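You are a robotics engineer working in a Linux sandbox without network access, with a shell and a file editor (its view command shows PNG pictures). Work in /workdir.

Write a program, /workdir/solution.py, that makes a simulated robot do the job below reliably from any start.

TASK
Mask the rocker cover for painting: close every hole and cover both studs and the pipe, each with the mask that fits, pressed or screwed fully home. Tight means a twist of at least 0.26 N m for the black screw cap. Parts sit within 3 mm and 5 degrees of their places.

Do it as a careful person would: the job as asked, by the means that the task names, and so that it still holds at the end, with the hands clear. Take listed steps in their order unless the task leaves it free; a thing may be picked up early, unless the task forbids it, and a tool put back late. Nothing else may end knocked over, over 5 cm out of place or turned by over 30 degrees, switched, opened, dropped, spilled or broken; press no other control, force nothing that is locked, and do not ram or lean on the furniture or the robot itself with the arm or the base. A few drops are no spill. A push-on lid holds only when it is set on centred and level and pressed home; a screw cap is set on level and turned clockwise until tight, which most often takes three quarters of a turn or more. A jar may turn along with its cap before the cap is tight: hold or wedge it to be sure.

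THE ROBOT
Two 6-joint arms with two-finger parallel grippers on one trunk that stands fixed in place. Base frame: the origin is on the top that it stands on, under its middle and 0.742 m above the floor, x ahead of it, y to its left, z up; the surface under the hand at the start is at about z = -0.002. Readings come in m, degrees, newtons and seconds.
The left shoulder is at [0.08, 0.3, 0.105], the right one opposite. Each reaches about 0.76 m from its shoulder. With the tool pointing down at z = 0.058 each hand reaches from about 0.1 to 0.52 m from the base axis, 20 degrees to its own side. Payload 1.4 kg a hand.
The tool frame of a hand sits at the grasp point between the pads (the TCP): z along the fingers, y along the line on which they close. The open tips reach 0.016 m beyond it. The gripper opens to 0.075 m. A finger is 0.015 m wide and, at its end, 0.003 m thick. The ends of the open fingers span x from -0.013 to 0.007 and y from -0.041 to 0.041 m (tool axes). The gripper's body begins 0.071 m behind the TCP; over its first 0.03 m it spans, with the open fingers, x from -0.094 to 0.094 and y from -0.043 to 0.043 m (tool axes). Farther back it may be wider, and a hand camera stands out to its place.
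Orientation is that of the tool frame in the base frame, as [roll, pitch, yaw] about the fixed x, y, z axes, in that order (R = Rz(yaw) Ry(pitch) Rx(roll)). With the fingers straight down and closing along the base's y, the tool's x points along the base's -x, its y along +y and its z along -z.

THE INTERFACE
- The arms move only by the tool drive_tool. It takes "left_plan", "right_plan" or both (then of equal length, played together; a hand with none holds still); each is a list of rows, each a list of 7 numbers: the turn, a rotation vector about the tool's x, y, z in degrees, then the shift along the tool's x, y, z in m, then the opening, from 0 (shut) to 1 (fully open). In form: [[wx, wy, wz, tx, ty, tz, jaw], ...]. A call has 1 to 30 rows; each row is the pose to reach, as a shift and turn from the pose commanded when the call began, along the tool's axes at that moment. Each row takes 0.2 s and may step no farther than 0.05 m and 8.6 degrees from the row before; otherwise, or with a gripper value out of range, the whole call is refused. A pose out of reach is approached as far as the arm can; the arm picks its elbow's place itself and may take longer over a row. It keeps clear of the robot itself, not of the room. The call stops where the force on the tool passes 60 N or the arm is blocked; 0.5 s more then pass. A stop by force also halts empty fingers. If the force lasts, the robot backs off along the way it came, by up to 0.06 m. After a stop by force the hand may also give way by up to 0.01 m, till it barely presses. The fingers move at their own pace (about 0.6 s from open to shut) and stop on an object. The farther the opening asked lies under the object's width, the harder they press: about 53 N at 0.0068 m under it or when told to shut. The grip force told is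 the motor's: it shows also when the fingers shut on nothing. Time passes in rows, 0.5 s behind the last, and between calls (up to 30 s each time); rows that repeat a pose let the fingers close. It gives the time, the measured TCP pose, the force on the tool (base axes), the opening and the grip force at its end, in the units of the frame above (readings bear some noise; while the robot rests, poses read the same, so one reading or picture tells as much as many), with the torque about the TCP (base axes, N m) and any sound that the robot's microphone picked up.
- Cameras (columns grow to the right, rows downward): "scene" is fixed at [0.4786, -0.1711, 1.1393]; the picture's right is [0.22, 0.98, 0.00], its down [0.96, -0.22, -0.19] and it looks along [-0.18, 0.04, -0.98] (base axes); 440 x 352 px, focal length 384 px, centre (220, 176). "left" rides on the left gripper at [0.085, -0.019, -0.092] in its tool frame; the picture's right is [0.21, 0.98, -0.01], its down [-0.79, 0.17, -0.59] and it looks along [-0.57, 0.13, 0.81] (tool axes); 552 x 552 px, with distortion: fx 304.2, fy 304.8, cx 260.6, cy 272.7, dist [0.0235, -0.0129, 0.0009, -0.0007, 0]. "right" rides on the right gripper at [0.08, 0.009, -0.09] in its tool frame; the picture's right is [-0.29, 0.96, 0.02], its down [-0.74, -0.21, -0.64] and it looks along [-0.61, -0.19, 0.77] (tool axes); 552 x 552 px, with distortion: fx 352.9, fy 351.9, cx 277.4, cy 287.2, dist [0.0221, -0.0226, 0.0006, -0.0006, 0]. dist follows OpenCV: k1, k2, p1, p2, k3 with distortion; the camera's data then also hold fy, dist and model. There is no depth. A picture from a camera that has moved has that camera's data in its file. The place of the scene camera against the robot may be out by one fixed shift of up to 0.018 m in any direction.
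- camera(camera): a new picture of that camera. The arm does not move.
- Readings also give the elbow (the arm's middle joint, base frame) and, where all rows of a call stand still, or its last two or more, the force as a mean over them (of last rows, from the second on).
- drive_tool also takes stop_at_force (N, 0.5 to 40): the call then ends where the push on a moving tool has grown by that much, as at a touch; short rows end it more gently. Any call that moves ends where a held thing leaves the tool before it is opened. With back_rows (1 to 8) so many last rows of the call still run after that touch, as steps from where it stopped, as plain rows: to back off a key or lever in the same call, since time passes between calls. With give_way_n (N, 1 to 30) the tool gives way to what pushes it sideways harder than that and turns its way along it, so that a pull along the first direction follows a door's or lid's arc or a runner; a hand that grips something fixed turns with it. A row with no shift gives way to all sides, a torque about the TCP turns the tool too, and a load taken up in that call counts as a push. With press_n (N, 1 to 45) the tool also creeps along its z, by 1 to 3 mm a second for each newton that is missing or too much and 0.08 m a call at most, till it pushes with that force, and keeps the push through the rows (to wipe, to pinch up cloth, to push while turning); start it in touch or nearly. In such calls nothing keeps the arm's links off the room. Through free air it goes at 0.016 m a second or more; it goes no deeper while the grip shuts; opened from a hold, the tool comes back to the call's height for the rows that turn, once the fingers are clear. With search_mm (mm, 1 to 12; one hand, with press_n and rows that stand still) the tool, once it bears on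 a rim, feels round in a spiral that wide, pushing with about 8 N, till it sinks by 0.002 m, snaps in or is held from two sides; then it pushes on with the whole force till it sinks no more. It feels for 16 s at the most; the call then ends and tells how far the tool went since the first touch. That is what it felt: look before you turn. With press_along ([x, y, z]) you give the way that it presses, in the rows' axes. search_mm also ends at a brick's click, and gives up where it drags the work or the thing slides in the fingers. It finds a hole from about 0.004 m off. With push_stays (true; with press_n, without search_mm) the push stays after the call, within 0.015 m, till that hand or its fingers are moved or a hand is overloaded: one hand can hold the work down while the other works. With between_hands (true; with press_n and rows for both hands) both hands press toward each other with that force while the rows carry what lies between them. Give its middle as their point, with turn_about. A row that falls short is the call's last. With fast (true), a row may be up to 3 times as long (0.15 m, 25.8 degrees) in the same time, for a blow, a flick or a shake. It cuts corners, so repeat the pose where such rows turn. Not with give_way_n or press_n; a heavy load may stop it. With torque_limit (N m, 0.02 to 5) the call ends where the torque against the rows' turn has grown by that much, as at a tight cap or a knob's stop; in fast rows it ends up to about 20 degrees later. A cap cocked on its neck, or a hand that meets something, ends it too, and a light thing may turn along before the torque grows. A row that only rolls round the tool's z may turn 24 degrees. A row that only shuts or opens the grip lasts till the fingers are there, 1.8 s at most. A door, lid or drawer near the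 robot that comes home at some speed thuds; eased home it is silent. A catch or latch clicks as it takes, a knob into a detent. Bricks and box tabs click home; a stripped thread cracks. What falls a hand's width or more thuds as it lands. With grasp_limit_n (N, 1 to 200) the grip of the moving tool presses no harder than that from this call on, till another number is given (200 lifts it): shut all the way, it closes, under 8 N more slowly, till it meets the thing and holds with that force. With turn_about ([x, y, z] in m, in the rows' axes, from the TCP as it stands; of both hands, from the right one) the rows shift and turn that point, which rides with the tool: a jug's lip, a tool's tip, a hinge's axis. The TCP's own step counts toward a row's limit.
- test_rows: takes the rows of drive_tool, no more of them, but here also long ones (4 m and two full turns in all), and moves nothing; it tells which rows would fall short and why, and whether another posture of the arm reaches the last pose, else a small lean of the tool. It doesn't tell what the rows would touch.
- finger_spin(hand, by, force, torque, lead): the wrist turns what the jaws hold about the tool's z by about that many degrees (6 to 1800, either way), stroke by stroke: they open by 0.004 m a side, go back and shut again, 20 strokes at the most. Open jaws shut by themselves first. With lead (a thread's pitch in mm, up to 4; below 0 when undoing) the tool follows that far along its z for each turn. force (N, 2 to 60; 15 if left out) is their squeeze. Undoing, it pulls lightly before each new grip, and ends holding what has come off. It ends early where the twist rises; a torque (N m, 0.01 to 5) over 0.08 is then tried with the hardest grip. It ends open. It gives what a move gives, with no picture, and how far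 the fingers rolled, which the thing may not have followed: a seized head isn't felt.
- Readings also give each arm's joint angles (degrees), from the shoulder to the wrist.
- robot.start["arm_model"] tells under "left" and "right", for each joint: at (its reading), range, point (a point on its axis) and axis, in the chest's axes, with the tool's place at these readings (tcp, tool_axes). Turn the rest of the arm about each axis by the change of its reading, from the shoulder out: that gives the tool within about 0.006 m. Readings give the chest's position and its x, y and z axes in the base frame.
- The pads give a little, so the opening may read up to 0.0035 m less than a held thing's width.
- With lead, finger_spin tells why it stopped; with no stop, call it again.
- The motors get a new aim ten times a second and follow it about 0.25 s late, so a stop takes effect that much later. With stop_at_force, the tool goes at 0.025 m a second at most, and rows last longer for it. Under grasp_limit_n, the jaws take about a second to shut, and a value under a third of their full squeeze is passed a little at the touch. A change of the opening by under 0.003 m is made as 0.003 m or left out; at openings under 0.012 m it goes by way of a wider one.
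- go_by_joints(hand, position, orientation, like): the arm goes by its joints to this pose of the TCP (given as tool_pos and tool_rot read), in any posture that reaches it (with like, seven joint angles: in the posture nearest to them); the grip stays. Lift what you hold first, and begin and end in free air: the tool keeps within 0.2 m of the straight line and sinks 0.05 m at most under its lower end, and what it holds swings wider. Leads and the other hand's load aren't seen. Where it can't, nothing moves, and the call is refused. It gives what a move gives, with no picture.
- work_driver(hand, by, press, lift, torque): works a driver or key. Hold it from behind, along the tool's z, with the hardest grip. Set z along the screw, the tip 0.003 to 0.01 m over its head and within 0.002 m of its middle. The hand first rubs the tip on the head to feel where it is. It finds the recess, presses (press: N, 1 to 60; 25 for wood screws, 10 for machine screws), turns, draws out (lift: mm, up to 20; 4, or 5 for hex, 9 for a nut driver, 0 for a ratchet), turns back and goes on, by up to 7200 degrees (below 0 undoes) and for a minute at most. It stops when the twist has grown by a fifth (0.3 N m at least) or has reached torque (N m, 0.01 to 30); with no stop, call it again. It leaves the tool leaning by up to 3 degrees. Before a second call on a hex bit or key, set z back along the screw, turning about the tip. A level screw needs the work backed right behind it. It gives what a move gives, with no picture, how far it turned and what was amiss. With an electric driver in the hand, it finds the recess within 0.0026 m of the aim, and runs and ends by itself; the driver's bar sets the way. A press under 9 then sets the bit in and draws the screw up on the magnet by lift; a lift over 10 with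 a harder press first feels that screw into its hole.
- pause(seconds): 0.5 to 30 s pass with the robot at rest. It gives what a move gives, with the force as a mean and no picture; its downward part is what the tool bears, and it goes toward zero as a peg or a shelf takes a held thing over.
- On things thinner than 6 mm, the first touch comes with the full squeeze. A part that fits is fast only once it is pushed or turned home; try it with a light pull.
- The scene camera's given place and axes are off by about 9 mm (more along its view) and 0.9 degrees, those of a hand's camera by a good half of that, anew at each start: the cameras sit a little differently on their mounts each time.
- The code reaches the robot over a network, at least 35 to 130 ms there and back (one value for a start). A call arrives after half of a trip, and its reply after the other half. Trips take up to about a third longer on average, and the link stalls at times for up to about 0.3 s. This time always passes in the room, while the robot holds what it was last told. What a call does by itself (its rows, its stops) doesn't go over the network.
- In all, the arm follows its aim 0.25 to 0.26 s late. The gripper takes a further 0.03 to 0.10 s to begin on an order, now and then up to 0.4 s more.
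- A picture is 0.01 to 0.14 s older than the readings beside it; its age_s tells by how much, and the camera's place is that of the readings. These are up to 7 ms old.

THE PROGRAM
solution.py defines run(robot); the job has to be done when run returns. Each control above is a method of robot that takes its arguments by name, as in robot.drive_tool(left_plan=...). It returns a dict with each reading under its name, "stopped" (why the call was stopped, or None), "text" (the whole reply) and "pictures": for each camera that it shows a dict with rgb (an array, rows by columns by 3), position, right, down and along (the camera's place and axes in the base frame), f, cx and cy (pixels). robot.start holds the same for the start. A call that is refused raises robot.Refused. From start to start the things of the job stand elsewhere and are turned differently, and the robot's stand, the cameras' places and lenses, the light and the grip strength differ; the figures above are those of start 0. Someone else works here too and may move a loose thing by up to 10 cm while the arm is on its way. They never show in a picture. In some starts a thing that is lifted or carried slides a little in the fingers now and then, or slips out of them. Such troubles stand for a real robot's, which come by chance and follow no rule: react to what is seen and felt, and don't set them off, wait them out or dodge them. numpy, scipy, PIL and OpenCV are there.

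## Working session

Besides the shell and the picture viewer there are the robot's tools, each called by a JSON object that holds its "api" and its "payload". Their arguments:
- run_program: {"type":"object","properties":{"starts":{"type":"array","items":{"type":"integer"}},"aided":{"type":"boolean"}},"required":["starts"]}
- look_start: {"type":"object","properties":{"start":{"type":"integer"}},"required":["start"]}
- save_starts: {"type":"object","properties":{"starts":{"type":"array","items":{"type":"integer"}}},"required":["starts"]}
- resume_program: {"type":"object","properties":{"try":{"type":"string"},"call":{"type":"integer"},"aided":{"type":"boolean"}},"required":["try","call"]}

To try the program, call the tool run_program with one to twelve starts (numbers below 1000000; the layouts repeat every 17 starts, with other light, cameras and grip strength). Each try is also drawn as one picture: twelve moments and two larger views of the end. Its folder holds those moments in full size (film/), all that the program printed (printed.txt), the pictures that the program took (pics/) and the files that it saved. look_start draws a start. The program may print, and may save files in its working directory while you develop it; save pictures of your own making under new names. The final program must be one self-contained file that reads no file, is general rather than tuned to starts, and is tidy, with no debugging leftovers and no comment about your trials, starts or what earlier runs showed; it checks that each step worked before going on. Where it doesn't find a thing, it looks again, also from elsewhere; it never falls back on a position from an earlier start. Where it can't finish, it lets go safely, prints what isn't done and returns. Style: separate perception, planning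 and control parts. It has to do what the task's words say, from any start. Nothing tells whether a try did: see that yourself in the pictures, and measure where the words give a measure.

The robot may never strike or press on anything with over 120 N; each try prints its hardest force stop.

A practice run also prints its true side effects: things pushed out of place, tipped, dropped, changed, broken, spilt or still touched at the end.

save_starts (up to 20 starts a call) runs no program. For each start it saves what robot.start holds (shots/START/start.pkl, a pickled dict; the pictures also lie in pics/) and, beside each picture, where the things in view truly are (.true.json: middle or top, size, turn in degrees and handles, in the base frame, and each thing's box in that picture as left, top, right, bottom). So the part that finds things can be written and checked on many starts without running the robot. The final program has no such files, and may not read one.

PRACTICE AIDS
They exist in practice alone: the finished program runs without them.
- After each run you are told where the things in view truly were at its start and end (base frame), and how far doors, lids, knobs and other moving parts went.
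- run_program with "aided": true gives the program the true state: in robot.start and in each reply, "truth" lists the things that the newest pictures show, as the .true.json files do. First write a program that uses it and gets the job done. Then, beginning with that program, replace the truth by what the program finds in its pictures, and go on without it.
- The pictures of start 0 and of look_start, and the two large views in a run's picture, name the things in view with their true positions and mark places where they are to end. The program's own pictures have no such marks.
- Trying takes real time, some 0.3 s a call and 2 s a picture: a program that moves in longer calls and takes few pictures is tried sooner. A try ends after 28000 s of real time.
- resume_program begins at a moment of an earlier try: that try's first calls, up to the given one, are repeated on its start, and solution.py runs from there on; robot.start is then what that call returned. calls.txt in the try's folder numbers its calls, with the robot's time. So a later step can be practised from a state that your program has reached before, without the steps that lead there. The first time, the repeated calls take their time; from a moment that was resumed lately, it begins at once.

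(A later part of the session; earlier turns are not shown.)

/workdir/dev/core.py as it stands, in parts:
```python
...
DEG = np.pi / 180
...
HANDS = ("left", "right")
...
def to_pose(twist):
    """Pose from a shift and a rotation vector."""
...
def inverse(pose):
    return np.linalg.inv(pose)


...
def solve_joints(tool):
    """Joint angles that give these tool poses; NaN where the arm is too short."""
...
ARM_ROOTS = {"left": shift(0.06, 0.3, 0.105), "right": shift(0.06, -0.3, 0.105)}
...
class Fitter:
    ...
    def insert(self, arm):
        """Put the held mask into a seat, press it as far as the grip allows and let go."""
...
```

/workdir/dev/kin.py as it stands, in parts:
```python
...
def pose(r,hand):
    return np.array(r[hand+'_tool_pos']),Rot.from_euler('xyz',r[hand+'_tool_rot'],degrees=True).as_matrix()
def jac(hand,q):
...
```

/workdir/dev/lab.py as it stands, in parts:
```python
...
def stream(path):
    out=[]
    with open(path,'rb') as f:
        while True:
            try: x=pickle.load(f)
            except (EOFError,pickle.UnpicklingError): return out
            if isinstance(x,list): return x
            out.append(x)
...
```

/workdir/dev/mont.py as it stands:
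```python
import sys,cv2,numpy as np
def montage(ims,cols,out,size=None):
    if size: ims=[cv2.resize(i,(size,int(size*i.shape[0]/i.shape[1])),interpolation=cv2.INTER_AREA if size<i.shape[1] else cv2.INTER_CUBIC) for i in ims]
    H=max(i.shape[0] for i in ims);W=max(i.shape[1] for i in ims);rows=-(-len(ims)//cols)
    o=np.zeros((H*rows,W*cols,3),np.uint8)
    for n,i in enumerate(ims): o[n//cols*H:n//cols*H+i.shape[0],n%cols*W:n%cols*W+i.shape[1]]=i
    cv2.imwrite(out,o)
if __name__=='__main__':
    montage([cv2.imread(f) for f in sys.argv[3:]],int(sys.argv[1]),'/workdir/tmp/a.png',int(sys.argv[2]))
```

```bash
cd /workdir && cat src/40_control.py src/50_task.py
```

```text
# ======================================================================================
# Control
# ======================================================================================

class Stopped(Setback):
    """The robot ended a move early."""


class Arm:
    """Drives one arm. It keeps count of the commanded joint angles, since the soft joints
    rest short of them, and learns by how much they do so in each direction."""

    ROW_SHIFT, ROW_TURN, ROWS_PER_CALL = 45 * MM, 8 * DEG, 21
    SETTLING_ROWS = 3

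    def __init__(self, robot, readings, hand):
        self.robot, self.readings, self.hand = robot, readings, hand
        self.root, self.heard = ARM_ROOTS[hand], ""
        self.model = ArmModel(self.root, inverse(self.read_pose) @ reported_pose(self.picture()))
        self.aim, self.jaw = self.q, self.opening
        self.play = np.outer([-1, 1], [0.35, 1.1, 0.8, 0.6, 0.8, 0.75]) * DEG
        self.correction = np.eye(4)
        self.load, self.held, self.width = None, None, 0.0
        self.team, self.barred, self.pace = [self], [], 1.0

    # Readings

    def reading(self, name):
        return np.array(self.readings[f"{self.hand}_{name}"], float)

    @property
    def read_pose(self):
        rotation = Rotation.from_euler("xyz", self.reading("tool_rot"), degrees=True)
        return to_pose(np.r_[self.reading("tool_pos"), rotation.as_rotvec()])

    @property
    def q(self):
        return solve_joints(inverse(self.root) @ self.read_pose)

    @property
    def opening(self):
        return float(self.reading("opening"))

    @property
    def is_gripping(self):
        return self.opening > 3 * MM and self.reading("gripper_force") > 0.7

    @property
    def has_snapped(self):
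        """Whether a mask has been heard to go home, and not to come out again."""
        return self.heard.rfind("snap") > self.heard.rfind("pop")

    @property
    def tool(self):
        """The tool's true pose, as far as it is known."""
        return self.model.tool(self.q, self.aim - self.q) @ self.correction

    def joints(self, tool):
        return self.model.joints(tool @ inverse(self.correction), self.aim - self.q)

    def picture(self):
        return self.note(self.robot.camera(camera=self.hand))["pictures"][self.hand]

    # Moves

    def plan(self, aims):
        """Rows for these commanded angles, as drive_tool takes them."""
        twists = to_twist(inverse(forward(self.aim)) @ forward(np.array(aims)))
        rows = np.c_[twists[:, 3:] / DEG, twists[:, :3], np.full(len(aims), min(self.jaw / FULL_OPENING, 1.0))]
        return {f"{self.hand}_plan": rows.tolist()}

    def steps(self, aims, pace):
        """Commanded angles, one for each row, that lead through these postures."""
        rows = [self.aim]
        for aim in aims:
            if not np.isfinite(aim).all():
                raise Setback("out of reach")
            aim = np.clip(aim, JOINT_LOW, JOINT_HIGH)
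            poses = forward(np.linspace(rows[-1], aim, 21))
            twists = to_twist(inverse(poses[:-1]) @ poses[1:]) * 20 / pace
            count = max(norm(twists[:, :3]).max() / self.ROW_SHIFT, norm(twists[:, 3:]).max() / self.ROW_TURN)
            rows += list(np.linspace(rows[-1], aim, int(count) + 2)[1:])
        return rows[1:]

    def can_travel(self, postures):
        """Whether the robot's own guard lets the arm through these postures."""
        rows = self.steps(self.led_through(postures), 1.0)
        rows = rows[::-1][::1 + len(rows) // 30][::-1]
        text = self.note(self.robot.test_rows(**self.plan(rows)))["text"]
        if "would meet" in text: trace("test", text[text.index("(") + 1:][:75])  # DEV
        return "would meet" not in text

    def command(self, aims, pace=1.0, rest=SETTLING_ROWS, **options):
        """Send the commanded angles through these postures."""
        rows = self.steps(aims, pace)
        rows += ([self.aim] + rows)[-1:] * rest
        for batch in np.array_split(rows, 1 + (len(rows) - 1) // self.ROWS_PER_CALL):
            reply = self.note(self.robot.drive_tool(**self.plan(batch), **options))
            self.aim = batch[-1]
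            if reply["stopped"] or "out of reach" in reply["text"]:
                trace("stopped", reply["stopped"], [line for line in reply["text"].split("\n") if "reach" in line])  # DEV
                for arm in self.team:
                    arm.regain_aim()
                raise Stopped(reply["stopped"] or "the arm fell short")

    def note(self, reply):
        self.readings.update(reply)
        self.heard += str(reply.get("heard") or "")
        return reply

    def regain_aim(self):
        """After a stop the commanded pose is unknown: command the present one anew."""
        self.aim = self.q
        try:
            self.note(self.robot.go_by_joints(
                hand=self.hand, position=self.reading("tool_pos").tolist(),
                orientation=self.reading("tool_rot").tolist(), like=self.reading("joint angles").tolist()))
        except self.robot.Refused as refusal:
            print(f"The {self.hand} arm keeps its aim: {refusal}")

    def led(self, goal):
        """Commanded angles that bring the joints to `goal` in spite of their play."""
        change = goal - self.q
        return np.where(np.abs(change) < 0.04 * DEG, self.aim, goal + np.where(change > 0, self.play[1], self.play[0]))

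    def led_through(self, postures):
        if len(postures) == 1:
            return [self.led(postures[0])]
        return postures + np.where(postures[-1] > postures[-2], self.play[1], self.play[0])

    def travel(self, postures, pace=1.0):
        """Go through postures in free air and come to rest in the last."""
        before = ([self.q] + list(postures))[-2]
        self.command(self.led_through(postures), pace)
        if np.abs(self.aim - self.q).max() > 4 * DEG:
            trace("lag", (self.aim - self.q) / DEG, self.reading("contact_force"))  # DEV
            self.regain_aim()
            return
        moved = np.outer([-1, 1], self.q - before) > 0.15 * DEG
        self.play = np.where(moved, 0.6 * self.play + 0.4 * np.clip(self.aim - self.q, -2.5 * DEG, 2.5 * DEG), self.play)

    def reach(self, tool, tolerance=np.inf, pace=0.5):
        """Move to a near pose, and again while the tool is farther from it than the tolerance."""
        for _ in range(3):
            self.travel([self.joints(tool)], pace)
            if norm((self.tool - tool)[:3, 3]) < tolerance:
                break

    def place_of(self, point):
        return apply(self.tool, point[None])[0]

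    def trim(self, point, target, axis, tolerance):
        """Bring a point of the tool onto a line by the two light wrist joints."""
        across = np.linalg.svd(axis[None])[2][1:]
        for attempt in range(8):
            miss = across @ (target - self.place_of(point))
            if norm(miss) < tolerance * (1 + attempt / 8):
                return
            change = np.zeros(6)
            change[3:5] = np.linalg.lstsq(across @ jacobian(self.q, point)[:3, 3:5], miss, rcond=0.1)[0]
            lead = np.clip(np.sign(change) * (self.aim - self.q), 0.45 * DEG, 1.2 * DEG)
            aim = self.q + np.clip(0.9 * change, -4 * DEG, 4 * DEG) + np.sign(change) * lead
            self.command([np.where(np.abs(change) > 2.2 * tolerance, aim, self.aim)], rest=1)

    def lower(self, point, level):
        """Move a point of the tool down to a level or until it is held up.

        Only the shoulder turns, so that the other joints stick and the aim sideways is kept."""
        for step in range(5):
            before, aim = self.q, self.aim.copy()
            angle = (level - self.place_of(point)[2]) / jacobian(before, point)[2, 1]
            if angle < 0.3 * DEG:
                return
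            aim[1] = max(aim[1], before[1] + self.play[1, 1]) + np.clip(angle, 0.7 * DEG, (1.1 if step else 1.6) * DEG)
            self.command([aim], 0.15, rest=1)
            if step and self.q[1] - before[1] < 0.45 * DEG:
                return

    def raised(self, tool, height):
        """A pose above this one, as upright as the arm's reach allows."""
        axis = np.cross(unit(tool[:3, 3] - self.model.base()[:3, 3]), UP)
        for lean in np.array([0, 3, 6, 10, 15, 25]) * DEG:
            goal = shift(z=height) @ turned_about(tool, tool[:3, 3], axis * lean)
            if joint_room(self.joints(goal)) > 0.5 * DEG:
                return goal
        return shift(z=height) @ tool

    def rise(self, height):
        self.reach(self.raised(self.tool, height))

    def relax(self):
        """Take the strain out of the joints."""
        with contextlib.suppress(Stopped):
            self.command([self.q], 0.5, rest=1)

    def set_jaw(self, opening):
        self.jaw = opening
        self.command([], rest=5)

    def grip(self, width, is_soft=False):
        """Close the fingers, on a soft thing only a little; returns whether they hold something this wide."""
        self.width = width
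        self.set_jaw(width - 3 * MM if is_soft else 0.0)
        return self.is_gripping and width - 5 * MM < self.opening < width + 2 * MM

    def release(self):
        self.load = None
        self.set_jaw(max(self.width + 2 * FINGER_GAP, self.opening + FINGER_GAP))


class Cell:
    """Both arms and the cameras: moves clear of what is known, and looks that add to it."""

    def __init__(self, robot):
        self.robot, self.random = robot, np.random.default_rng(0)
        readings = dict(robot.start)
        self.arms = [Arm(robot, readings, hand) for hand in HANDS]
        for arm in self.arms:
            arm.team = self.arms
        self.calibration = self.bench = self.scene_pose = None
        self.rough_blocks = [block(shift(0.33), 0.14, 0.48, 0.08), block(shift(0.3), 0.45, 0.85, 0.05)]
        self.greys = {}

    def other(self, arm):
        return self.arms[arm is self.arms[0]]

    # Moving

    def space(self, arm, without=(), alone=False):
        blocks = self.bench.blocks(without) if self.bench else self.rough_blocks + stand_blocks(ARM_ROOTS.values())
        load = np.zeros((0, 4)) if arm.load is None or alone else moved_balls(arm.held, arm.load.balls)
        other = self.other(arm)
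        return Space(arm.model, blocks, [] if alone else self.space(other, alone=True).balls(other.q, other.opening), load, arm.barred)

    def go(self, arm, q, *onward):
        """Travel to a posture from which the arm can go onward; the other arm makes way if it must."""
        opening, other = max(arm.jaw, arm.opening), self.other(arm)
        space = self.space(arm)
        if other.load is None and ball_gaps(space.balls(np.linspace(arm.q, q, 12)[3:], opening), space.other).min() < 80 * MM:
            self.park(other)
        self.travel(arm, q, *onward)

    def travel(self, arm, q, *onward):
        """An arm that has once met something on its way goes slowly from then on."""
        arm.correction = np.eye(4)
        for route in itertools.islice(self.space(arm).routes(arm.q, q, max(arm.jaw, arm.opening), self.random), 8):
            if arm.can_travel([*route, *onward]):
                try:
                    return arm.travel(route, arm.pace)
                except Stopped as stop:
                    if "force" in str(stop):
                        arm.pace = 0.3
                    raise
        arm.barred.append(q)
        raise Barred("no free way")

    def approach(self, arm, start, tool, opening=None):
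        """Travel to the start of a short move to a tool pose. Empty fingers open as wide as there is room."""
        q = arm.model.joints(np.array([start, tool]))
        if not np.isfinite(q).all():
            raise Setback("out of reach")
        if opening is not None:
            wider = [each for each in (40 * MM, 55 * MM) if self.space(arm).clearance(q[:1], each) > 5 * MM]
            arm.jaw = max([opening, *wider])
        self.go(arm, *q)

    def park(self, arm, outward=20):
        q = np.array([-outward * INWARD[arm.hand], -20, 88, 70, 0, 0]) * DEG
        if np.abs(q - arm.q).max() > 5 * DEG:
            self.travel(arm, q)

    def park_both(self, outward):
        for arm in self.arms:
            with contextlib.suppress(Setback):
                self.park(arm, outward)

    def go_viewing(self, point, distances, elevations, without=()):
        """Send the handier arm to the nearest posture that shows a point; returns that arm."""
        arms = sorted(self.arms, key=lambda arm: abs(norm((point - arm.model.base()[:3, 3])[:2]) - 0.27))
        for stretch, arm in itertools.product((0.0, 0.1, 0.3), arms):
            space = self.space(arm, without, alone=True)
            q = viewpoints(space, point, FULL_OPENING, self.random, np.add(distances, [0, stretch]),
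                           np.minimum(np.add(elevations, [-40 * stretch, 100 * stretch]), 88))
            eyes = (arm.model.tool(q) @ arm.model.mount())[:, :3, 3]
            cost = np.abs(q - arm.q) @ [1, 1, 1, 0.5, 0.5, 0.5] + 10 * norm(eyes - point) + space.bar_cost(q)
            cost += np.where(self.space(arm, alone=True).clearance(q, FULL_OPENING) > 15 * MM, 0, np.inf)
            if np.isfinite(cost).any():
                arm.jaw = FULL_OPENING
                self.go(arm, q[cost.argmin()])
                return arm
        raise Setback("no place to look from")

    def get_clear(self, arm):
        """Draw a hand back from whatever it is near. If it has lost its load, look where that has gone."""
        has_lost = arm.load is not None and not arm.is_gripping
        if has_lost:
            point = arm.place_of(PAD_MIDDLE)
            point[2] = self.bench.floor_under(point)
            self.bench.masks.append(Mask(arm.load, point + 10 * MM * UP, point[2], 40 * MM, 0.0))
        if has_lost or arm.load is None and arm.is_gripping:
            arm.release()
        space = self.space(arm)
        if ball_gaps(space.balls(arm.q, arm.opening), space.other) < 15 * MM:
            arm.reach(arm.tool @ shift(z=-25 * MM))
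        elif space.clearance(arm.q[None], arm.opening) < 8 * MM:
            arm.rise(APPROACH)
        if has_lost:
            self.look(arm)
            self.look_over_scene()

    # Looking

    def hide_arm(self, view, arm, border):
        solids = [apply(arm.tool, solid) for solid in gripper_solids(arm.opening)]
        if norm(view.eye - (arm.tool @ arm.model.mount())[:3, 3]) > 0.03:
            ball = lathe((550, -850), (1000, 0), (550, 850), count=8)
            solids += [centre[:3] + ball * centre[3] for centre in self.space(arm, alone=True).balls(arm.q, arm.opening)[-15:]]
        view.hide([solid for solid in solids if (apply(inverse(view.pose), solid)[:, 2] > 0.01).all()], border)

    def sight_cover(self, view, rims):
        """Lines of sight to the cover's holes in a view whose pose is only roughly known."""
        for pose, pairing in match_pattern(view, rims, COVER_HOLES * self.calibration.scale, 12 * MM, 0.25):
            misfit = to_twist(inverse(self.calibration.cover) @ pose)
            if np.sum(pairing >= 0) >= 3 and norm(misfit[:2]) < 0.1 and abs(misfit[5]) < 15 * DEG:
                sights = sight_holes(view, rims, self.calibration.holes, pairing, pose_spread(20, 4 if view.eye[2] < 0.6 else 0.9))
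                return sights if np.isfinite(sights[:, 0]).sum() >= 4 else None
        return None

    def take_in(self, camera, view, rims):
        grey = self.bench.cover_grey(view)
        if grey is not None:
            self.greys.setdefault(camera, []).append(grey[:2])
            view.grey[2] = grey[2]
        view.grey[:2] = np.median(self.greys.get(camera, [view.grey[:2]]), 0)
        if all(arm.load is None for arm in self.arms):
            self.bench.note_boards(view, rims)
            self.bench.note_masks(view)
        return view

    def look(self, arm, past_other_hand=False):
        """A picture from a hand. The cover's open holes in it tell where the hand truly is."""
        view, calibration = View(arm.picture()), self.calibration
        view.pose = arm.tool @ arm.model.mount()
        for each in [arm] if past_other_hand else self.arms:
            self.hide_arm(view, each, 3)
        rims, holes = find_rims(view), calibration.holes
        if len(rims):
            centres, suits = rims_on_levels(view, rims, holes)
            misses = np.where(suits, norm(centres - holes[:, :3]), np.inf)
            sights = sight_holes(view, rims, holes, np.where(misses.min(0) < 7 * MM, misses.argmin(0), -1), pose_spread(1.2, 0.25))
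            if np.isfinite(sights).any():
                calibration.add_view(arm.hand, arm.q, arm.aim - arm.q, view, sights)
                calibration.fit_arm(arm.hand)
                arm.correction = inverse(arm.model.tool(arm.q, arm.aim - arm.q)) @ view.pose @ inverse(arm.model.mount())
                view.slack = 0.3 * MM
        return self.take_in(arm.hand, view, rims)

    def scene_view(self):
        return View(self.robot.camera(camera="scene")["pictures"]["scene"])

    def look_over_scene(self):
        view = self.scene_view()
        if self.scene_pose is None and self.sight_cover(view, find_rims(view)) is not None:
            self.scene_pose = view.pose
        view.pose, view.doubt = (view.pose, 35 * MM) if self.scene_pose is None else (self.scene_pose, 6 * MM)
        for arm in self.arms:
            self.hide_arm(view, arm, 3)
        return self.take_in("scene", view, find_rims(view))

    def look_from_above(self, outward):
        self.park_both(outward)
        self.look_over_scene()

    def look_around(self, point):
        self.look(self.go_viewing(point + (self.bench.floor_under(point, 0.04) + 0.04) * UP, (0.27, 0.33), (60, 88)))

    def look_at_boards(self):
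        """The boards stand beyond the cover's ends."""
        for side in (-1, 1):
            point = self.bench.on_cover(340 * side)[:3, 3]
            places = [pose[:3, 3] for pose, _ in self.bench.boards if norm(pose[:3, 3] - point) < 0.25]
            self.look_around((places + [point])[0])

    def searches(self):
        """Looks, as a method and its argument, that go over the whole bench."""
        spots = np.array(list(itertools.product((0.05, 0.25, 0.47), np.linspace(-0.6, 0.6, 7), [0.0])))
        spots = spots[block_distances(self.bench.stand[2:], spots)[0].min(1) > 0.03]
        spots = spots[np.argsort(norm(spots - self.bench.cover[:3, 3]))]
        for outward in (80, 20, 130):
            yield self.look_from_above, outward
        for spot in spots:
            yield self.look_around, spot

    # Getting to know the place

    def find_cover(self):
        def views():
            for outward in (80, 20, 130):
                self.park_both(outward)
                yield self.scene_view()
            for y in (-0.1, 0.1, -0.25, 0.25, 0.0, -0.18, 0.18, -0.35, 0.35):
                with contextlib.suppress(Setback):
                    yield View(self.go_viewing(np.array([0.33, y, 0.1]), (0.27, 0.35), (50, 85)).picture())

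        for view in views():
            for pose, pairing in match_pattern(view, find_rims(view), COVER_HOLES, 9 * MM, 0.2)[:1]:
                if np.sum(pairing >= 0) >= 5 and pairing[4:8].max() >= 0:
                    return pose
        raise Setback("the rocker cover is not to be seen")

    def calibrate(self):
        """Look at the cover from many postures to learn the arms' errors and the size of the things."""
        cover = self.find_cover()
        self.rough_blocks[0] = block(cover, 0.21, 0.1, 0.08)
        calibration = self.calibration = Calibration({arm.hand: arm.model for arm in self.arms}, cover, 1.0)
        taken = []
        for arm in self.arms:
            arm.jaw, views = FULL_OPENING, []
            middle = cover[:3, 3] + [0, -0.02 * INWARD[arm.hand], 0.09]
            for count in (11, 5, 5, 5):
                if len(calibration.records[arm.hand]) < 9:
                    postures = viewpoints(self.space(arm), middle, arm.jaw, self.random, (0.17, 0.3), (35, 85), 35 * MM)
                    for q in varied_tour(postures, arm.q, count):
                        with contextlib.suppress(Setback):
                            self.go(arm, q)
                        views.append(View(arm.picture()))
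                        sights = self.sight_cover(views[-1], find_rims(views[-1]))
                        if sights is not None:
                            calibration.add_view(arm.hand, arm.q, arm.aim - arm.q, views[-1], sights)
                            taken.append((arm, arm.q, views[-1]))
            tips = (FINGER_APEX + [0, arm.opening / 2, 0]) * [[1, -1, 1], [1, 1, 1]]
            lines = apply(inverse(arm.model.mount()), np.stack([tips, tips - 0.02 * UP], 1))
            pixels = find_fingertips(views, views[0].to_pixels(lines))
            if pixels is not None:
                calibration.fingertips[arm.hand] = tips, views[0].to_local(pixels)[:, :2]
            self.park_both(80)
        calibration.fit_all()
        self.bench = Bench(cover, calibration.scale, [arm.model.base() for arm in self.arms])
        self.look_over_scene()
        for arm, q, view in taken:
            view.pose = arm.model.tool(q) @ arm.model.mount()
            view.hide([apply(arm.model.tool(q), solid) for solid in gripper_solids(arm.opening)], 6)
            self.hide_arm(view, self.other(arm), 3)
            self.take_in(arm.hand, view, find_rims(view))
```

```bash
cd /workdir && cat src/55_job.py
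```

```text
class Handler:
    """Picks masks up, passes them from hand to hand and sets them down."""

    def __init__(self, cell, planner):
        self.cell, self.bench, self.planner = cell, cell.bench, planner

    def examine(self, arm, mask):
        """Fit the mask's pose to a new picture and to the last one of it. With each try, less is asked of the fit."""
        fit = self.bench.refit(mask, self.cell.look(arm))
        if min(fit.overlap, fit.merit - 0.25) < max(0.85 - 0.1 * mask.failures, 0.55):
            mask.oddness += max(2.2 - 2 * fit.overlap, 0.5)
            mask.pose = None
            raise Setback("there is no such mask where it seemed to be")
        if not self.bench.open_seats(mask.kind, self.bench.masks):
            raise Setback("it is not needed")

    def see_held(self, arm, is_pushed=False):
        """How the mask sits in the fingers by a new picture, or as before if that is unclear."""
        if not arm.is_gripping:
            raise Setback("it has slipped out of the fingers")
        view = self.cell.look(arm, past_other_hand=True)
        view.slack = 0.05 * MM
        fit = fit_held(arm.load, view, arm.tool, arm.held, arm.opening, is_pushed)
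        return inverse(arm.tool) @ fit.pose if fit.overlap > 0.6 else arm.held

    def close_on(self, arm, kind, pose, grasp):
        """From in front of a mask, move the fingers round it and grip."""
        tool, start = pose @ grasp.pose, arm.q
        pad = apply(tool, PAD_MIDDLE[None])[0]
        arm.jaw = grasp.opening
        arm.reach(tool @ shift(z=-18 * MM))
        arm.trim(PAD_MIDDLE, pad, tool[:3, 2], 2 * MM)
        arm.reach(tool, 2 * MM)
        arm.trim(PAD_MIDDLE, pad, tool[:3, 2], 1 * MM)
        held = inverse(arm.tool) @ pose
        miss = apply(inverse(arm.tool), pad[None])[0] - PAD_MIDDLE
        is_held = arm.grip(grasp.width, not kind.plug)
        trace("grip", miss / MM, grasp.width / MM, arm.opening / MM, arm.reading("gripper_force"))  # DEV
        if not is_held:
            arm.barred.append(start)
            arm.set_jaw(max(grasp.opening, arm.opening + FINGER_GAP))
            arm.reach(tool @ shift(z=-APPROACH))
            raise Setback("the fingers did not close on it as planned")
        arm.load, arm.held = kind, shift(y=-miss[1]) @ held

    def pick(self, mask):
        cell = self.cell
        mask.patches = []
        self.examine(cell.go_viewing(mask.point, (0.16, 0.26), (38, 65), (mask,)), mask)
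        for _ in range(4):
            planned = mask.settled
            cost, arm, grasp = self.planner.pick(mask.kind, planned, (mask,))
            if arm is None:
                raise Setback("no way to grip it")
            trace("plan", arm.hand, cost, grasp.part, grasp.opening / MM, grasp.pitch / DEG, (arm.model.joints(planned @ grasp.pose) / DEG).astype(int))  # DEV
            cell.approach(arm, planned @ grasp.pose @ shift(z=-APPROACH), planned @ grasp.pose, grasp.opening)
            self.examine(arm, mask)
            pose = nearest_alike(mask.kind, mask.pose, planned)
            change = to_twist(inverse(planned @ grasp.pose) @ pose @ grasp.pose)
            in_reach = joint_room(arm.joints(pose @ grasp.pose @ shift(z=np.array([0, -18 * MM])))).min() > 0.5 * DEG
            if norm(change[:3]) < 8 * MM and norm(change[3:]) < 8 * DEG and in_reach:
                self.close_on(arm, mask.kind, pose, grasp)
                self.bench.masks.remove(mask)
                arm.rise(45 * MM)
                return
        raise Setback("its pose stays unclear")

    def hand_over(self, giver, pose, grasp):
        """Offer the held mask at a pose, and take it with the other hand."""
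        cell, kind = self.cell, giver.load
        taker = cell.other(giver)
        cell.go(giver, giver.model.joints(pose @ inverse(giver.held)))
        taker.jaw = 55 * MM
        cell.approach(taker, pose @ grasp.pose @ shift(z=-APPROACH), pose @ grasp.pose)
        trace("handover", pose[:3, 3] / MM, (giver.q / DEG).astype(int), (taker.q / DEG).astype(int), grasp.pitch / DEG)  # DEV
        giver.held = self.see_held(giver)
        expected = giver.tool @ giver.held
        view = cell.look(taker, past_other_hand=True)
        view.slack = 0.05 * MM
        patch = Patch(view, kind, apply(expected, kind.middle[None])[0], 6 * MM)
        shape = held_shape(kind, giver.held, giver.opening)
        fit = fit_pose(shape, [patch], expected, near_to(expected, expected @ shift(*kind.middle), pose_spread(2, 1.5)))
        trace("offered", kind, shape, fit, [patch], (fit.pose - expected)[:3, 3] / MM)  # DEV
        if fit.overlap < 0.4 or angle_between(fit.pose[:3, 2], pose[:3, 2]) > 15 * DEG:
            raise Setback("it is not offered as planned")
        self.close_on(taker, kind, nearest_alike(kind, fit.pose, pose), grasp)
        giver.release()
        giver.reach(giver.tool @ shift(z=-APPROACH))
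        taker.reach(taker.tool @ shift(z=-20 * MM))

    def set_down(self, arm):
        tool, kind = self.planner.resting_place(arm), arm.load
        self.cell.approach(arm, shift(z=APPROACH) @ tool, tool)
        arm.reach(shift(z=6 * MM) @ tool)
        arm.lower(np.zeros(3), tool[2, 3] - 5 * MM)
        self.bench.masks.append(Mask(kind, apply(arm.tool @ arm.held, kind.middle[None])[0], 0.0, 8 * MM, 0.0))
        trace("set down", kind.name, self.bench.masks[-1].point / MM)  # DEV
        arm.relax()
        arm.release()
        arm.rise(APPROACH)


class Fitter:
    """Puts held masks into their seats and makes them fast."""

    # Where to try for the seat, along and across the tool's x; the camera tells the first less well.
    SEARCH = MM * np.array([(0, 0), (0, 0), (1, 0), (-1, 0), (0, 1), (0, -1), (2, 0), (-2, 0),
                            (1.2, 1), (-1.2, -1), (1.2, -1), (-1.2, 1), (3, 0), (-3, 0)])
    # Pushes as force and sideways wiggle, in newtons.
    STRAIGHT_PUSHES = [(force, 0) for force in (13, 20, 27, 34, 41, PRESS_FORCE, PRESS_FORCE)]
    PLUG_PUSHES = [(6, 3), (12, 4), *STRAIGHT_PUSHES[1:], (20, 7), (27, 9), (34, 9), *STRAIGHT_PUSHES[-3:]]
    CAP_PUSHES = [(4, 2), (4, 2)]
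    TIGHT_TORQUE = 0.45

    def __init__(self, cell, planner, handler):
        self.cell, self.planner, self.handler = cell, planner, handler

    def bring_over(self, arm):
        """Carry the mask over a seat, and again if it has slipped on the way."""
        for _ in range(3):
            seat, home = self.planner.seat(arm)
            if home is None:
                break
            before, tool = arm.held, home @ inverse(arm.held)
            self.cell.approach(arm, shift(z=seat.kind.depth + HOVER) @ tool, tool)
            arm.held = self.handler.see_held(arm)
            if angle_between(before[:3, 2], arm.held[:3, 2]) < 4 * DEG:
                return seat, home
        raise Setback("it can't be brought over a seat")

    def try_entry(self, arm, seat, home, nudge):
        """Set the mask's end down on its seat; returns how far it sinks in."""
        kind = seat.kind
        tip, tool = apply(arm.held, kind.tip[None])[0], home @ inverse(arm.held)
        target = apply(seat.mouth, kind.tip[None])[0] + nudge @ unit(tool[:3, :2].T * [1, 1, 0])
        arm.reach(shift(z=kind.depth + 6 * MM) @ tool)
        arm.trim(tip, target, jacobian(arm.q, tip)[:3, 1], 0.5 * MM)
        arm.lower(tip, target[2] - 11 * MM)
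        arm.held = self.handler.see_held(arm, is_pushed=True)
        trace("entry", seat, arm, nudge / MM)  # DEV
        return self.depth_in(arm, seat)

    @staticmethod
    def depth_in(arm, seat):
        return seat.point[2] - apply(arm.tool @ arm.held, seat.kind.tip[None])[0, 2]

    def insert(self, arm):
        """Put the held mask into a seat, press it as far as the grip allows and let go."""
        seat, home = self.bring_over(arm)
        seat.spin += to_twist(inverse(seat.home) @ home)[5]
        seat.failures += 1
        arm.heard = ""
        try:
            self.feel_in(arm, seat, home)
        except Setback:
            if not arm.has_snapped:
                raise
        seat.is_taken, seat.seen = True, home
        arm.relax()
        with self.listening(arm, seat):
            arm.release()
            arm.rise(APPROACH)
        self.inspect(arm, seat)

    @staticmethod
    @contextlib.contextmanager
    def listening(arm, seat):
        """However the steps within end, the sounds tell whether the seat's mask is fast."""
        try:
            yield
        finally:
            seat.is_fast = arm.has_snapped

    def feel_in(self, arm, seat, home):
        """Try one place after another until the mask sinks in. A screw cap is first set on the rim, to gauge its height."""
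        kind, axis, has_touched = seat.kind, arm.held[:3, 2], False
        for nudge in np.r_[[(0, 4 * MM)], self.SEARCH] if kind.is_screwed else self.SEARCH:
            depth = self.try_entry(arm, seat, home, nudge)
            if arm.has_snapped or depth > (2.5 if has_touched else 3.0 if kind.plug and not kind.is_screwed else 6.5) * MM:
                if self.push_in(arm, seat, home):
                    return
            else:
                self.settle_depth(arm, depth)
                has_touched = True
            arm.rise(max(depth, 0) + 4 * MM)
            held = self.handler.see_held(arm)
            if angle_between(axis, held[:3, 2]) > 10 * DEG:
                arm.held = held
                raise Setback("it has turned in the fingers")
        raise Setback("it does not find its seat")

    @staticmethod
    def settle_depth(arm, depth):
        """The mask rests on the rim: that tells how far from the camera it is."""
        sight = (arm.tool @ arm.held @ shift(*arm.load.middle) - arm.tool @ arm.model.mount())[:3, 3]
        arm.held = shift(*(sight * (depth - 0.5 * MM) / min(sight[2], -0.5 * norm(sight))) @ arm.tool[:3, :3]) @ arm.held

    def push_in(self, arm, seat, home):
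        """Push a mask on that seems to have entered; returns whether it has."""
        kind = seat.kind
        if kind.is_screwed:
            return True
        tool, tip = home @ inverse(arm.held), apply(arm.held, kind.tip[None])[0]
        self.press(arm, tool, tip, self.PLUG_PUSHES if kind.plug else self.CAP_PUSHES)
        if arm.has_snapped:
            return True
        arm.held = self.handler.see_held(arm, is_pushed=True)
        return self.depth_in(arm, seat) > 0.35 * kind.depth

    @staticmethod
    def press(arm, tool, point, pushes):
        """Give these pushes, each with a wiggle that frees caught edges, until the mask snaps home."""
        with contextlib.suppress(Stopped):
            for force, wiggle in itertools.takewhile(lambda _: not arm.has_snapped, pushes):
                q = arm.joints(shift(z=arm.tool[2, 3] - tool[2, 3]) @ tool)
                force = min(force, press_limit(q, point))
                aims = [press_aim(q, point, force, wiggle * way, 0.1 * wiggle * way[0]) for way in circle(1, 4) if wiggle]
                arm.command([*aims, press_aim(q, point, force)], 0.6, rest=1)
                trace("press", force, (arm.tool - tool)[2, 3] / MM, arm.heard)  # DEV
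        arm.command([arm.joints(shift(z=arm.tool[2, 3] - tool[2, 3]) @ tool)], 0.6)

    def inspect(self, arm, seat):
        """Look how a mask sits in its seat. One that is fast is never taken out again."""
        view = self.cell.look(arm)
        fit = fit_seated(seat.kind, view, seat.home)
        seat.seen = fit.pose
        if seat.kind.is_screwed and seat.height > 3 * MM:
            seat.is_fast = False
        if not seat.is_fast and (fit.overlap < 0.55 or seat.tilt > (8 if seat.kind.plug else 12) * DEG):
            self.cell.bench.unseat(seat)
            self.cell.bench.note_masks(view)
            raise Setback("it does not sit straight in its seat")

    def make_fast(self, seat):
        arm = self.screw(seat) if seat.kind.is_screwed else self.press_from_above(seat)
        arm.jaw = 50 * MM
        arm.rise(APPROACH)
        self.inspect(arm, seat)

    def press_from_above(self, seat):
        cell = self.cell
        _, tool, touch, arm = min(((*pressing(cell.space(arm, (seat,), alone=True), seat, arm.q), arm) for arm in cell.arms),
                                  key=lambda option: option[0])
        if tool is None:
            raise Setback("no way to press it")
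        arm.jaw, arm.heard = 0.0, ""
        cell.approach(arm, shift(z=seat.kind.depth + HOVER) @ tool, tool)
        self.inspect(arm, seat)
        top = apply(tool, touch[None])[0]
        with self.listening(arm, seat):
            arm.reach(shift(z=seat.height + 6 * MM) @ tool)
            arm.trim(touch, top + seat.height * UP, jacobian(arm.q, touch)[:3, 1], 0.8 * MM)
            arm.lower(touch, top[2] - 4 * MM)
            self.press(arm, shift(*(arm.place_of(touch) - top)[:2]) @ tool, touch, self.STRAIGHT_PUSHES)
            arm.rise(8 * MM)
        return arm

    def screw(self, seat):
        """Turn the cap clockwise, stroke by stroke, until the twist has grown well beyond tight."""
        cell, torques, turned = self.cell, [0.05], 0.0
        arm = max(cell.arms, key=lambda arm: screwing(cell.space(arm, (seat,), alone=True), seat)[2])
        arm.width = seat.kind.holds[0].widths[0][1]
        while not seat.is_fast:
            tool, stroke, _ = screwing(cell.space(arm, (seat,), alone=True), seat)
            if stroke == 0 or turned > 7 * np.pi:
                raise Setback("it can't be turned tight")
            arm.jaw = arm.width + 3 * FINGER_GAP
            cell.approach(arm, arm.raised(tool, 30 * MM), tool)
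            self.inspect(arm, seat)
            tool = shift(z=np.clip(seat.height, 0, 7 * MM) + 1 * MM) @ tool
            self.grip_bar(arm, tool)
            turned += self.turn_cap(arm, seat, tool, stroke, torques)
            arm.relax()
            arm.release()
            arm.rise(22 * MM)
        return arm

    def turn_cap(self, arm, seat, tool, stroke, torques):
        """One stroke, in steps that shorten as the twist grows over that of the free cap; returns its angle."""
        axis, spin = apply(inverse(tool), seat.point[None])[0], seat.spin
        angle, step = 0.0, 3 * DEG
        while angle < stroke and not seat.is_fast:
            angle = min(angle + step, stroke)
            goal = turned_about(shift(z=arm.tool[2, 3] - tool[2, 3]) @ tool, seat.point, -angle * UP)
            arm.command([press_aim(arm.joints(goal), axis, 6.0)], rest=0)
            seat.spin = spin - angle + to_twist(arm.tool @ inverse(goal))[5]
            torque = arm.reading("wrist_torque")[2]
            twist = torque - max(np.median(torques), 0)
            torques.append(min(torque, 0.3))
            trace("screw", angle / DEG, torque, arm.heard) if twist > 0.06 or angle == stroke else 0  # DEV
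            seat.is_fast = twist > self.TIGHT_TORQUE
            step = 3 * DEG if twist > 0.1 else min(2 * step, (7.5 if seat.height < 2.5 * MM else 15) * DEG)
        return angle

    @staticmethod
    def grip_bar(arm, tool):
        for lift in (0.0, 3 * MM):
            arm.reach(shift(z=lift) @ tool, 2.5 * MM)
            arm.trim(PAD_MIDDLE, apply(tool, PAD_MIDDLE[None])[0], UP, 1.5 * MM)
            if arm.grip(arm.width):
                return
            arm.release()
        raise Setback("the fingers did not close on its bar")


# ======================================================================================
# The job
# ======================================================================================

class Job:
    """Takes the masks one by one, and gets over setbacks by looking again and planning anew."""

    def __init__(self, cell):
        self.cell, self.bench = cell, cell.bench
        self.planner = Planner(cell)
        self.handler = Handler(cell, self.planner)
        self.fitter = Fitter(cell, self.planner, self.handler)

    def attempt(self, name, step, *arguments):
        """Run a step, planning anew where a way is barred. After a setback, bring the hands into free air."""
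        for plans_left in reversed(range(10)):
            try:
                step(*arguments)
                return True
            except (Setback, self.cell.robot.Refused) as setback:
                trace("SETBACK", name, setback)  # DEV
                if not (plans_left and isinstance(setback, Barred)):
                    print(f"{name}: {setback}")
                    break
        for arm in self.cell.arms:
            with contextlib.suppress(Setback, self.cell.robot.Refused):
                self.cell.get_clear(arm)
        return False

    def advance(self, arm):
        """Take the held mask one step on its way."""
        arm.held = self.handler.see_held(arm)
        part, pitch = grip_of(arm.load, arm.held)
        if part == TOP and abs(pitch) < SIDEWAYS:
            if self.planner.seat(arm)[1] is not None:
                return self.fitter.insert(arm)
        elif plan := self.planner.handover(arm):
            return self.handler.hand_over(arm, *plan)
        return self.handler.set_down(arm)

    def deliver(self):
        """Empty the hands: into a seat if it can be done, and else onto the bench."""
        steps = [self.advance] * 6 + [self.handler.set_down] * 6 + [Arm.release] * 2
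        while steps and any(arm.load for arm in self.cell.arms):
            arm = next(arm for arm in self.cell.arms if arm.load)
            del steps[:1 if self.attempt(arm.load.name, steps[0], arm) else 2]

    def secure(self, seat):
        """Make a mask fast that has been put in. If it stays high, it is to be taken out again."""
        for _ in range(3):
            if seat.is_taken and not seat.is_fast:
                self.attempt(seat.kind.name, self.fitter.make_fast, seat)
        if seat.is_taken and not seat.is_fast and seat.height > 4 * MM and seat.failures < 4:
            self.bench.unseat(seat)

    def next_mask(self, patience):
        colours = {seat.kind.colour for seat in self.bench.seats if seat.is_wanted}
        masks = [mask for mask in self.bench.masks if mask.kind.colour in colours and mask.oddness + 0.5 * mask.failures < patience]
        return min(masks, key=lambda mask: (self.bench.kinds.index(mask.kind), mask.oddness + mask.failures), default=None)

    def work(self):
        """Fit masks until all seats are taken; the longer the search, the less likely ones are tried."""
        searches, patience = self.cell.searches(), LIKELY
        for _ in range(90):
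            wanted = [seat for seat in self.bench.seats if seat.is_wanted]
            if not wanted:
                return
            mask = self.next_mask(patience)
            if mask is None:
                search = next(searches, None)
                if search is None:
                    return
                trace("search", search[1])  # DEV
                self.attempt("search", *search)
                patience += 0.1
                continue
            mask.failures += 1
            trace("next", mask.kind.name, mask.point / MM, mask.oddness, mask.failures)  # DEV
            self.attempt(mask.kind.name, self.handler.pick, mask)
            self.deliver()
            for seat in wanted:
                self.secure(seat)
            if any(seat.is_taken for seat in wanted):
                searches, patience = self.cell.searches(), LIKELY

    def report(self):
        for seat in self.bench.seats:
            if not seat.is_fast:
                state = "is not fully home" if seat.is_taken else "is not fitted"
                print(f"Not done: the {seat.kind.name} at x = {seat.point[0]:.2f}, y = {seat.point[1]:.2f} {state}.")
        if all(seat.is_fast for seat in self.bench.seats):
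            print("All masks are home.")


def run(robot):
    cell = Cell(robot)
    try:
        cell.calibrate()
    except (Setback, robot.Refused) as setback:
        print(f"Not done: no mask is fitted, since {setback}.")
        return
    job = Job(cell)
    job.attempt("boards", cell.look_at_boards)
    job.work()
    for arm in cell.arms:
        job.attempt("parking", cell.park, arm, 80)
    job.report()
```

```bash
cd /workdir && cat dev/calls.py; cat dev/rp.py; cat dev/wrap.py; ls runs/024_start1 runs/025_start1; cat dev/recs.py; cat dev/t_model.py
```

```text
# calls.py RUN first last [hand] -> commanded rows and readings of these calls
import sys; sys.path.insert(0,'/workdir/dev')
from lab import *
L=stream('/workdir/runs/'+sys.argv[1].replace('_','_start')+'/log.pkl')
for n in range(int(sys.argv[2]),int(sys.argv[3])+1):
    name,k,r=L[n]
    if name=='camera':
        print(n,'camera',k['camera'],*[f"{t['name'][:3]}{(np.array(t['centre'])*1e3).round().astype(int)}t{t['tilt']}" for t in r.get('truth',[]) if len(sys.argv)>4 and t['name'].startswith(tuple(sys.argv[4:]))]); continue
    if 't' not in r or name=='test_rows': print(n,name,r.get('refused','')); continue
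    h=k.get('hand') or ('left' if 'left_plan' in k else 'right'); P=np.array(k.get(h+'_plan',[[0]*7]))
    f=lambda x,d=0:'['+' '.join(f'{v:.{d}f}' for v in x)+']'
    print(n,f"t{r['t']:.1f}",h[0],name[:2],len(P),'rot',f(P[-1,:3]),'sh',f(P[-1,3:6]*1e3),'pos',f(np.array(r[h+'_tool_pos'])*1e3),'q',f(np.delete(r[h+'_joint angles'],2)),'F',f(r[h+'_contact_force']),f"o{r[h+'_opening']*1e3:.1f}",r.get('heard') or '',(r['stopped'] or '')[:60])
# replay a run up to a call; gives the Cell
import sys; sys.path.insert(0,'/workdir/dev')
from lab import *
import core
def replay(run,upto):
    TRACE[0]=lambda *a:0; core.print=lambda *a:0; S={}; init=core.Cell.__init__
    def init2(C,*a): init(C,*a); S['C']=C
    core.Cell.__init__=init2
    try: core.run(Replay(run.replace('_','_start'),upto))
    except End as e: print('ended',e); S['C'].tb=e.__traceback__
    return S['C']
# the job with tracing, and a verdict from the truth
import sys; sys.path.insert(0,'/workdir/dev')
from lab import *
import core,cases,shutil
def world(R,B):
    t0=R.fixed['rocker cover']; return B.cover@inverse(shift(*t0['centre'][:2],R.fixed['mask board']['foot_top_z'][0])@turn('z',t0['yaw']*DEG))
def run(robot):
    shutil.copy('/workdir/dev/core.py','core_used.py')
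    R=Log(robot); T=Tracer(R); cases.record(R,T); S={}
    init=core.Cell.__init__
    def init2(C,*a): init(C,*a); S['C']=T.cell=C
    core.Cell.__init__=init2
    core.print=lambda *a:trace('PRINT',*a) if a[0].startswith(('Not done','All','The')) else 0
    R.cap=2200
    try: core.run(R)
    except End: trace('CAPPED')
    except Exception: trace('CRASH',traceback.format_exc()[-1200:])
    try:
        R.cap=1e9; C=S['C']; B=C.bench; seen=[]; t=T.now()
        if R.truth:
            R.camera(camera='scene'); seen+=R.truth
            for x in (-90,90):
                with contextlib.suppress(core.Setback): C.look_around(B.on_cover(x)[:3,3]); seen+=R.truth
            W=world(R,B); out=[]; bad=0
            for seat in B.seats:
                mid=apply(seat.home,seat.kind.middle[None])[0]
                d,tilt=min([(apply(W,np.array([t['centre']]))[0]-mid,t['tilt']) for t in seen if t['name']==seat.kind.name],key=lambda e:norm(e[0]),default=(np.ones(3),0))
                ok=norm(d[:2])<.004 and abs(d[2])<.0022 and tilt<5; bad+=not ok
                out.append(seat.kind.name[:3]+(f'{d[2]/MM:+.1f}' if norm(d)<.03 else '-')+(f'/{tilt:.0f}' if tilt>2 and norm(d)<.03 else '')+'!'*(not ok)+'?'*(not seat.is_fast))
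            trace('VERDICT',bad,f't={t:.0f}',' '.join(out))
            for arm in C.arms: C.park(arm,80)
    except Exception: trace('CRASH2',traceback.format_exc()[-600:])
    T.close()
runs/024_start1:
calls.txt
cases.pkl
core_used.py
film
film.png
fits.pkl
log.pkl
pics
printed.txt
solution.py
trace.txt

runs/025_start1:
calls.txt
film
film.png
pics
printed.txt
recs.pkl
solution.py
# all hole sightings of a logged run, with a wide gate -> tmp/recs_RUN.pkl
import sys; sys.path.insert(0,'/workdir/dev')
from lab import *
for run in sys.argv[1:]:
    d='/workdir/runs/'+run.replace('_','_start'); L=stream(d+'/log.pkl'); c=pickle.load(open(d+'/cases.pkl','rb'))
    class F:
        start=unpacked(L[0][2])
        def camera(s,camera): return {'pictures':s.start['pictures']}
    C=Cell(F()); K=C.calibration=Calibration({a.hand:a.model for a in C.arms},c['cover'],c['scale']); A={a.hand:a for a in C.arms}; info={h:[] for h in HANDS}
    for n,(name,k,r) in enumerate(L):
        if 't' in r: C.arms[0].readings.update(r)
        if name=='drive_tool' and 't' in r:
            for h in HANDS:
                if h+'_plan' in k: p=np.array(k[h+'_plan'][-1]); A[h].aim=solve_joints(forward(A[h].aim)@to_pose(np.r_[p[3:6],p[:3]*DEG]))
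        if name=='go_by_joints': A[k['hand']].aim=A[k['hand']].q
        if name=='camera' and k['camera'] in A:
            a=A[k['camera']]
            if abs(a.aim-a.q).max()>2*DEG or (K.records[a.hand] and abs(K.records[a.hand][-1][0]-a.q).max()<9*DEG): continue
            v=View(unpacked(r)['pictures'][a.hand]); v.hide([apply(a.read_pose,s) for s in gripper_solids(a.opening)],6)
            s=C.sight_cover(v,find_rims(v))
            if s is not None: K.add_view(a.hand,a.q,a.aim-a.q,v,s); info[a.hand].append((n,v.pose))
    pickle.dump((K,info),open(f'/workdir/tmp/recs_{run}.pkl','wb')); print(run,[len(x) for x in info.values()])
import sys,glob; sys.path.insert(0,'/workdir/dev')
from lab import *
def lin(K,h):
    M=K.models[h]; q,lead,s,w=map(np.array,zip(*K.records[h])); n=len(M.errors)
    R=K.arm_residuals(h,M.errors+1e-4*np.eye(n+1,n,-1),np.array([K.scale])); r=R[0]; J=((R[1:]-R[0])/1e-4).T
    f=lambda d:(w@hole_misses(M.base()@forward(M.true_joints(q,lead)+d)@M.mount(),K.holes[:,:3],s)[...,None])[...,0]
    D=np.array([(f(np.eye(6)[j]*1e-5)-f(0))/1e-5*DEG for j in range(6)])
    return q,lead,r,J,D,n
def feats(q,lead,j):
    g=gravity_torques(q)[:,j]; F={}
    for k in (1,2,3,4): F[f'h{k}']=[np.sin(k*q[:,j]),np.cos(k*q[:,j])]
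    F['sg']=[np.tanh(g/.05)]; F['lead']=[lead[:,j]/DEG]
    for i in range(6): F[f'q{i}']=[q[:,i]]
    P=forward(q); F['gx']=[P[:,2,0]]; F['gy']=[P[:,2,1]]
    return F
if __name__=='__main__':
  for f in sorted(glob.glob('runs/025*/recs.pkl')):
    K,info=pickle.load(open(f,'rb')); K.fit_all()
    for h in HANDS:
        q,lead,r,J,D,n=lin(K,h); out=[]
        def chi(J,r): return np.sum((r-J@np.linalg.lstsq(J,r,rcond=None)[0])**2)
        c0=chi(J,r); dof=sum(np.isfinite(x[2]).sum() for x in K.records[h])
        for it in range(5):
            best=[]
            for j in range(6):
                for name,cols in feats(q,lead,j).items():
                    A=np.zeros((len(r)+len(cols),len(cols)))
                    for i,c in enumerate(cols): x=(D[j]*c[:,None]).ravel(); A[n:n+len(x),i]=x; A[len(r)+i,i]=.5
                    J2=np.c_[np.r_[J,np.zeros((len(cols),J.shape[1]))],A]; r2=np.r_[r,np.zeros(len(cols))]; best.append((chi(J2,r2),f'{j}:{name}',J2,r2))
            c,name,J,r=min(best,key=lambda b:b[0]); out.append(f'{name} {c:.0f}')
        print(f[9:16],h,len(q),dof,f'{c0:.0f}',*out,sep=' | ')
```

```bash
cd /workdir && cat > dev/t_q.py <<'E'
import sys; sys.path.insert(0,'/workdir/dev')
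from lab import *
for run in sys.argv[1:]:
    L=stream('/workdir/runs/'+run.replace('_','_start')+'/log.pkl')
    for h in HANDS:
        Q=[];J=[];N=[]
        for n,(name,k,r) in enumerate(L):
            if h+'_tool_pos' in r:
                P=to_pose(np.r_[r[h+'_tool_pos'],Rotation.from_euler('xyz',r[h+'_tool_rot'],degrees=True).as_rotvec()])
                Q.append(solve_joints(inverse(ARM_ROOTS[h])@P)/DEG); J.append(r[h+'_joint angles']); N.append(n)
        Q=np.array(Q);J=np.array(J)
        print(run,h,'first',Q[0].round(1),J[0])
        J6=np.delete(J,2,1); 
        for j in range(6):
            best=min((np.median(np.abs(Q[:,j]-s*J6[:,j]-np.median(Q[:,j]-s*J6[:,j]))),s) for s in (1,-1)); s=best[1]
            d=Q[:,j]-s*J6[:,j]; m=np.nanmedian(d); print('  ',j,s,round(m,2),np.nanpercentile(np.abs(d-m),[50,90,99,100]).round(2),N[np.nanargmax(np.abs(d-m))])
        print('   j3',J[:,2].min(),J[:,2].max())
E
python3 dev/t_q.py 024_1 024_7
```

```text
024_1 left first [-0.6 25.  74.3 80.9  0.5 -0.8] [ 0.6 25.   0.  74.3 80.9 89.4  0.9]
   0 -1 -0.02 [  0.08 179.72 188.62 192.81] 1333
   1 1 0.02 [ 0.04 15.56 16.46 19.77] 1079
   2 1 -0.0 [ 0.07  2.93  3.09 10.38] 1528
   3 1 0.03 [  0.06 107.3  108.34 114.58] 1080
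   4 -1 90.09 [ 0.1  22.11 30.59 46.43] 1528
   5 -1 0.1 [  0.09 181.02 185.02 185.04] 1335
   j3 0.0 0.0
024_1 right first [-58.8   2.1 102.6  76.3   0.4 -58.4] [-58.8   2.1   0.  102.7  76.2  90.4 -58.4]
   0 1 -0.0 [0.03 0.06 0.09 0.24] 925
   1 1 -0.01 [0.03 0.08 0.13 0.16] 587
   2 1 -0.0 [0.04 0.11 0.19 0.3 ] 814
   3 1 0.0 [0.04 0.11 0.18 0.27] 1647
   4 1 -90.0 [0.03 0.07 0.1  0.26] 925
   5 1 -0.0 [0.03 0.08 0.13 0.17] 1100
   j3 0.0 0.0
024_7 left first [-0.5 24.8 76.  79.4  0.7 -0.7] [ 0.5 24.8  0.  76.1 79.3 89.3  0.7]
   0 -1 178.72 [  1.75 178.76 178.78 178.78] 279
   1 -1 -68.04 [  0.    54.87 109.96 166.96] 17
   2 -1 156.6 [ 0.   30.55 34.76 83.55] 26
   3 -1 271.44 [  0.   130.11 145.47 208.91] 32
   4 -1 89.99 [0.37 1.12 1.13 1.75] 431
   5 1 -48.65 [130.73 228.56 228.56 268.47] 39
   j3 0.0 0.0
024_7 right first [ 0.5 25.4 73.7 81.7 -0.6  0.8] [ 0.5 25.4  0.  73.7 81.7 89.4  0.8]
   0 1 -0.0 [0.03 0.07 0.1  0.13] 371
   1 1 -0.0 [0.03 0.08 0.12 0.16] 858
   2 1 -0.01 [0.04 0.1  0.16 0.24] 493
   3 1 0.01 [0.04 0.09 0.14 0.22] 1204
   4 1 -90.0 [0.03 0.08 0.1  0.15] 899
   5 1 0.0 [0.03 0.08 0.12 0.15] 1329
   j3 0.0 0.0
```

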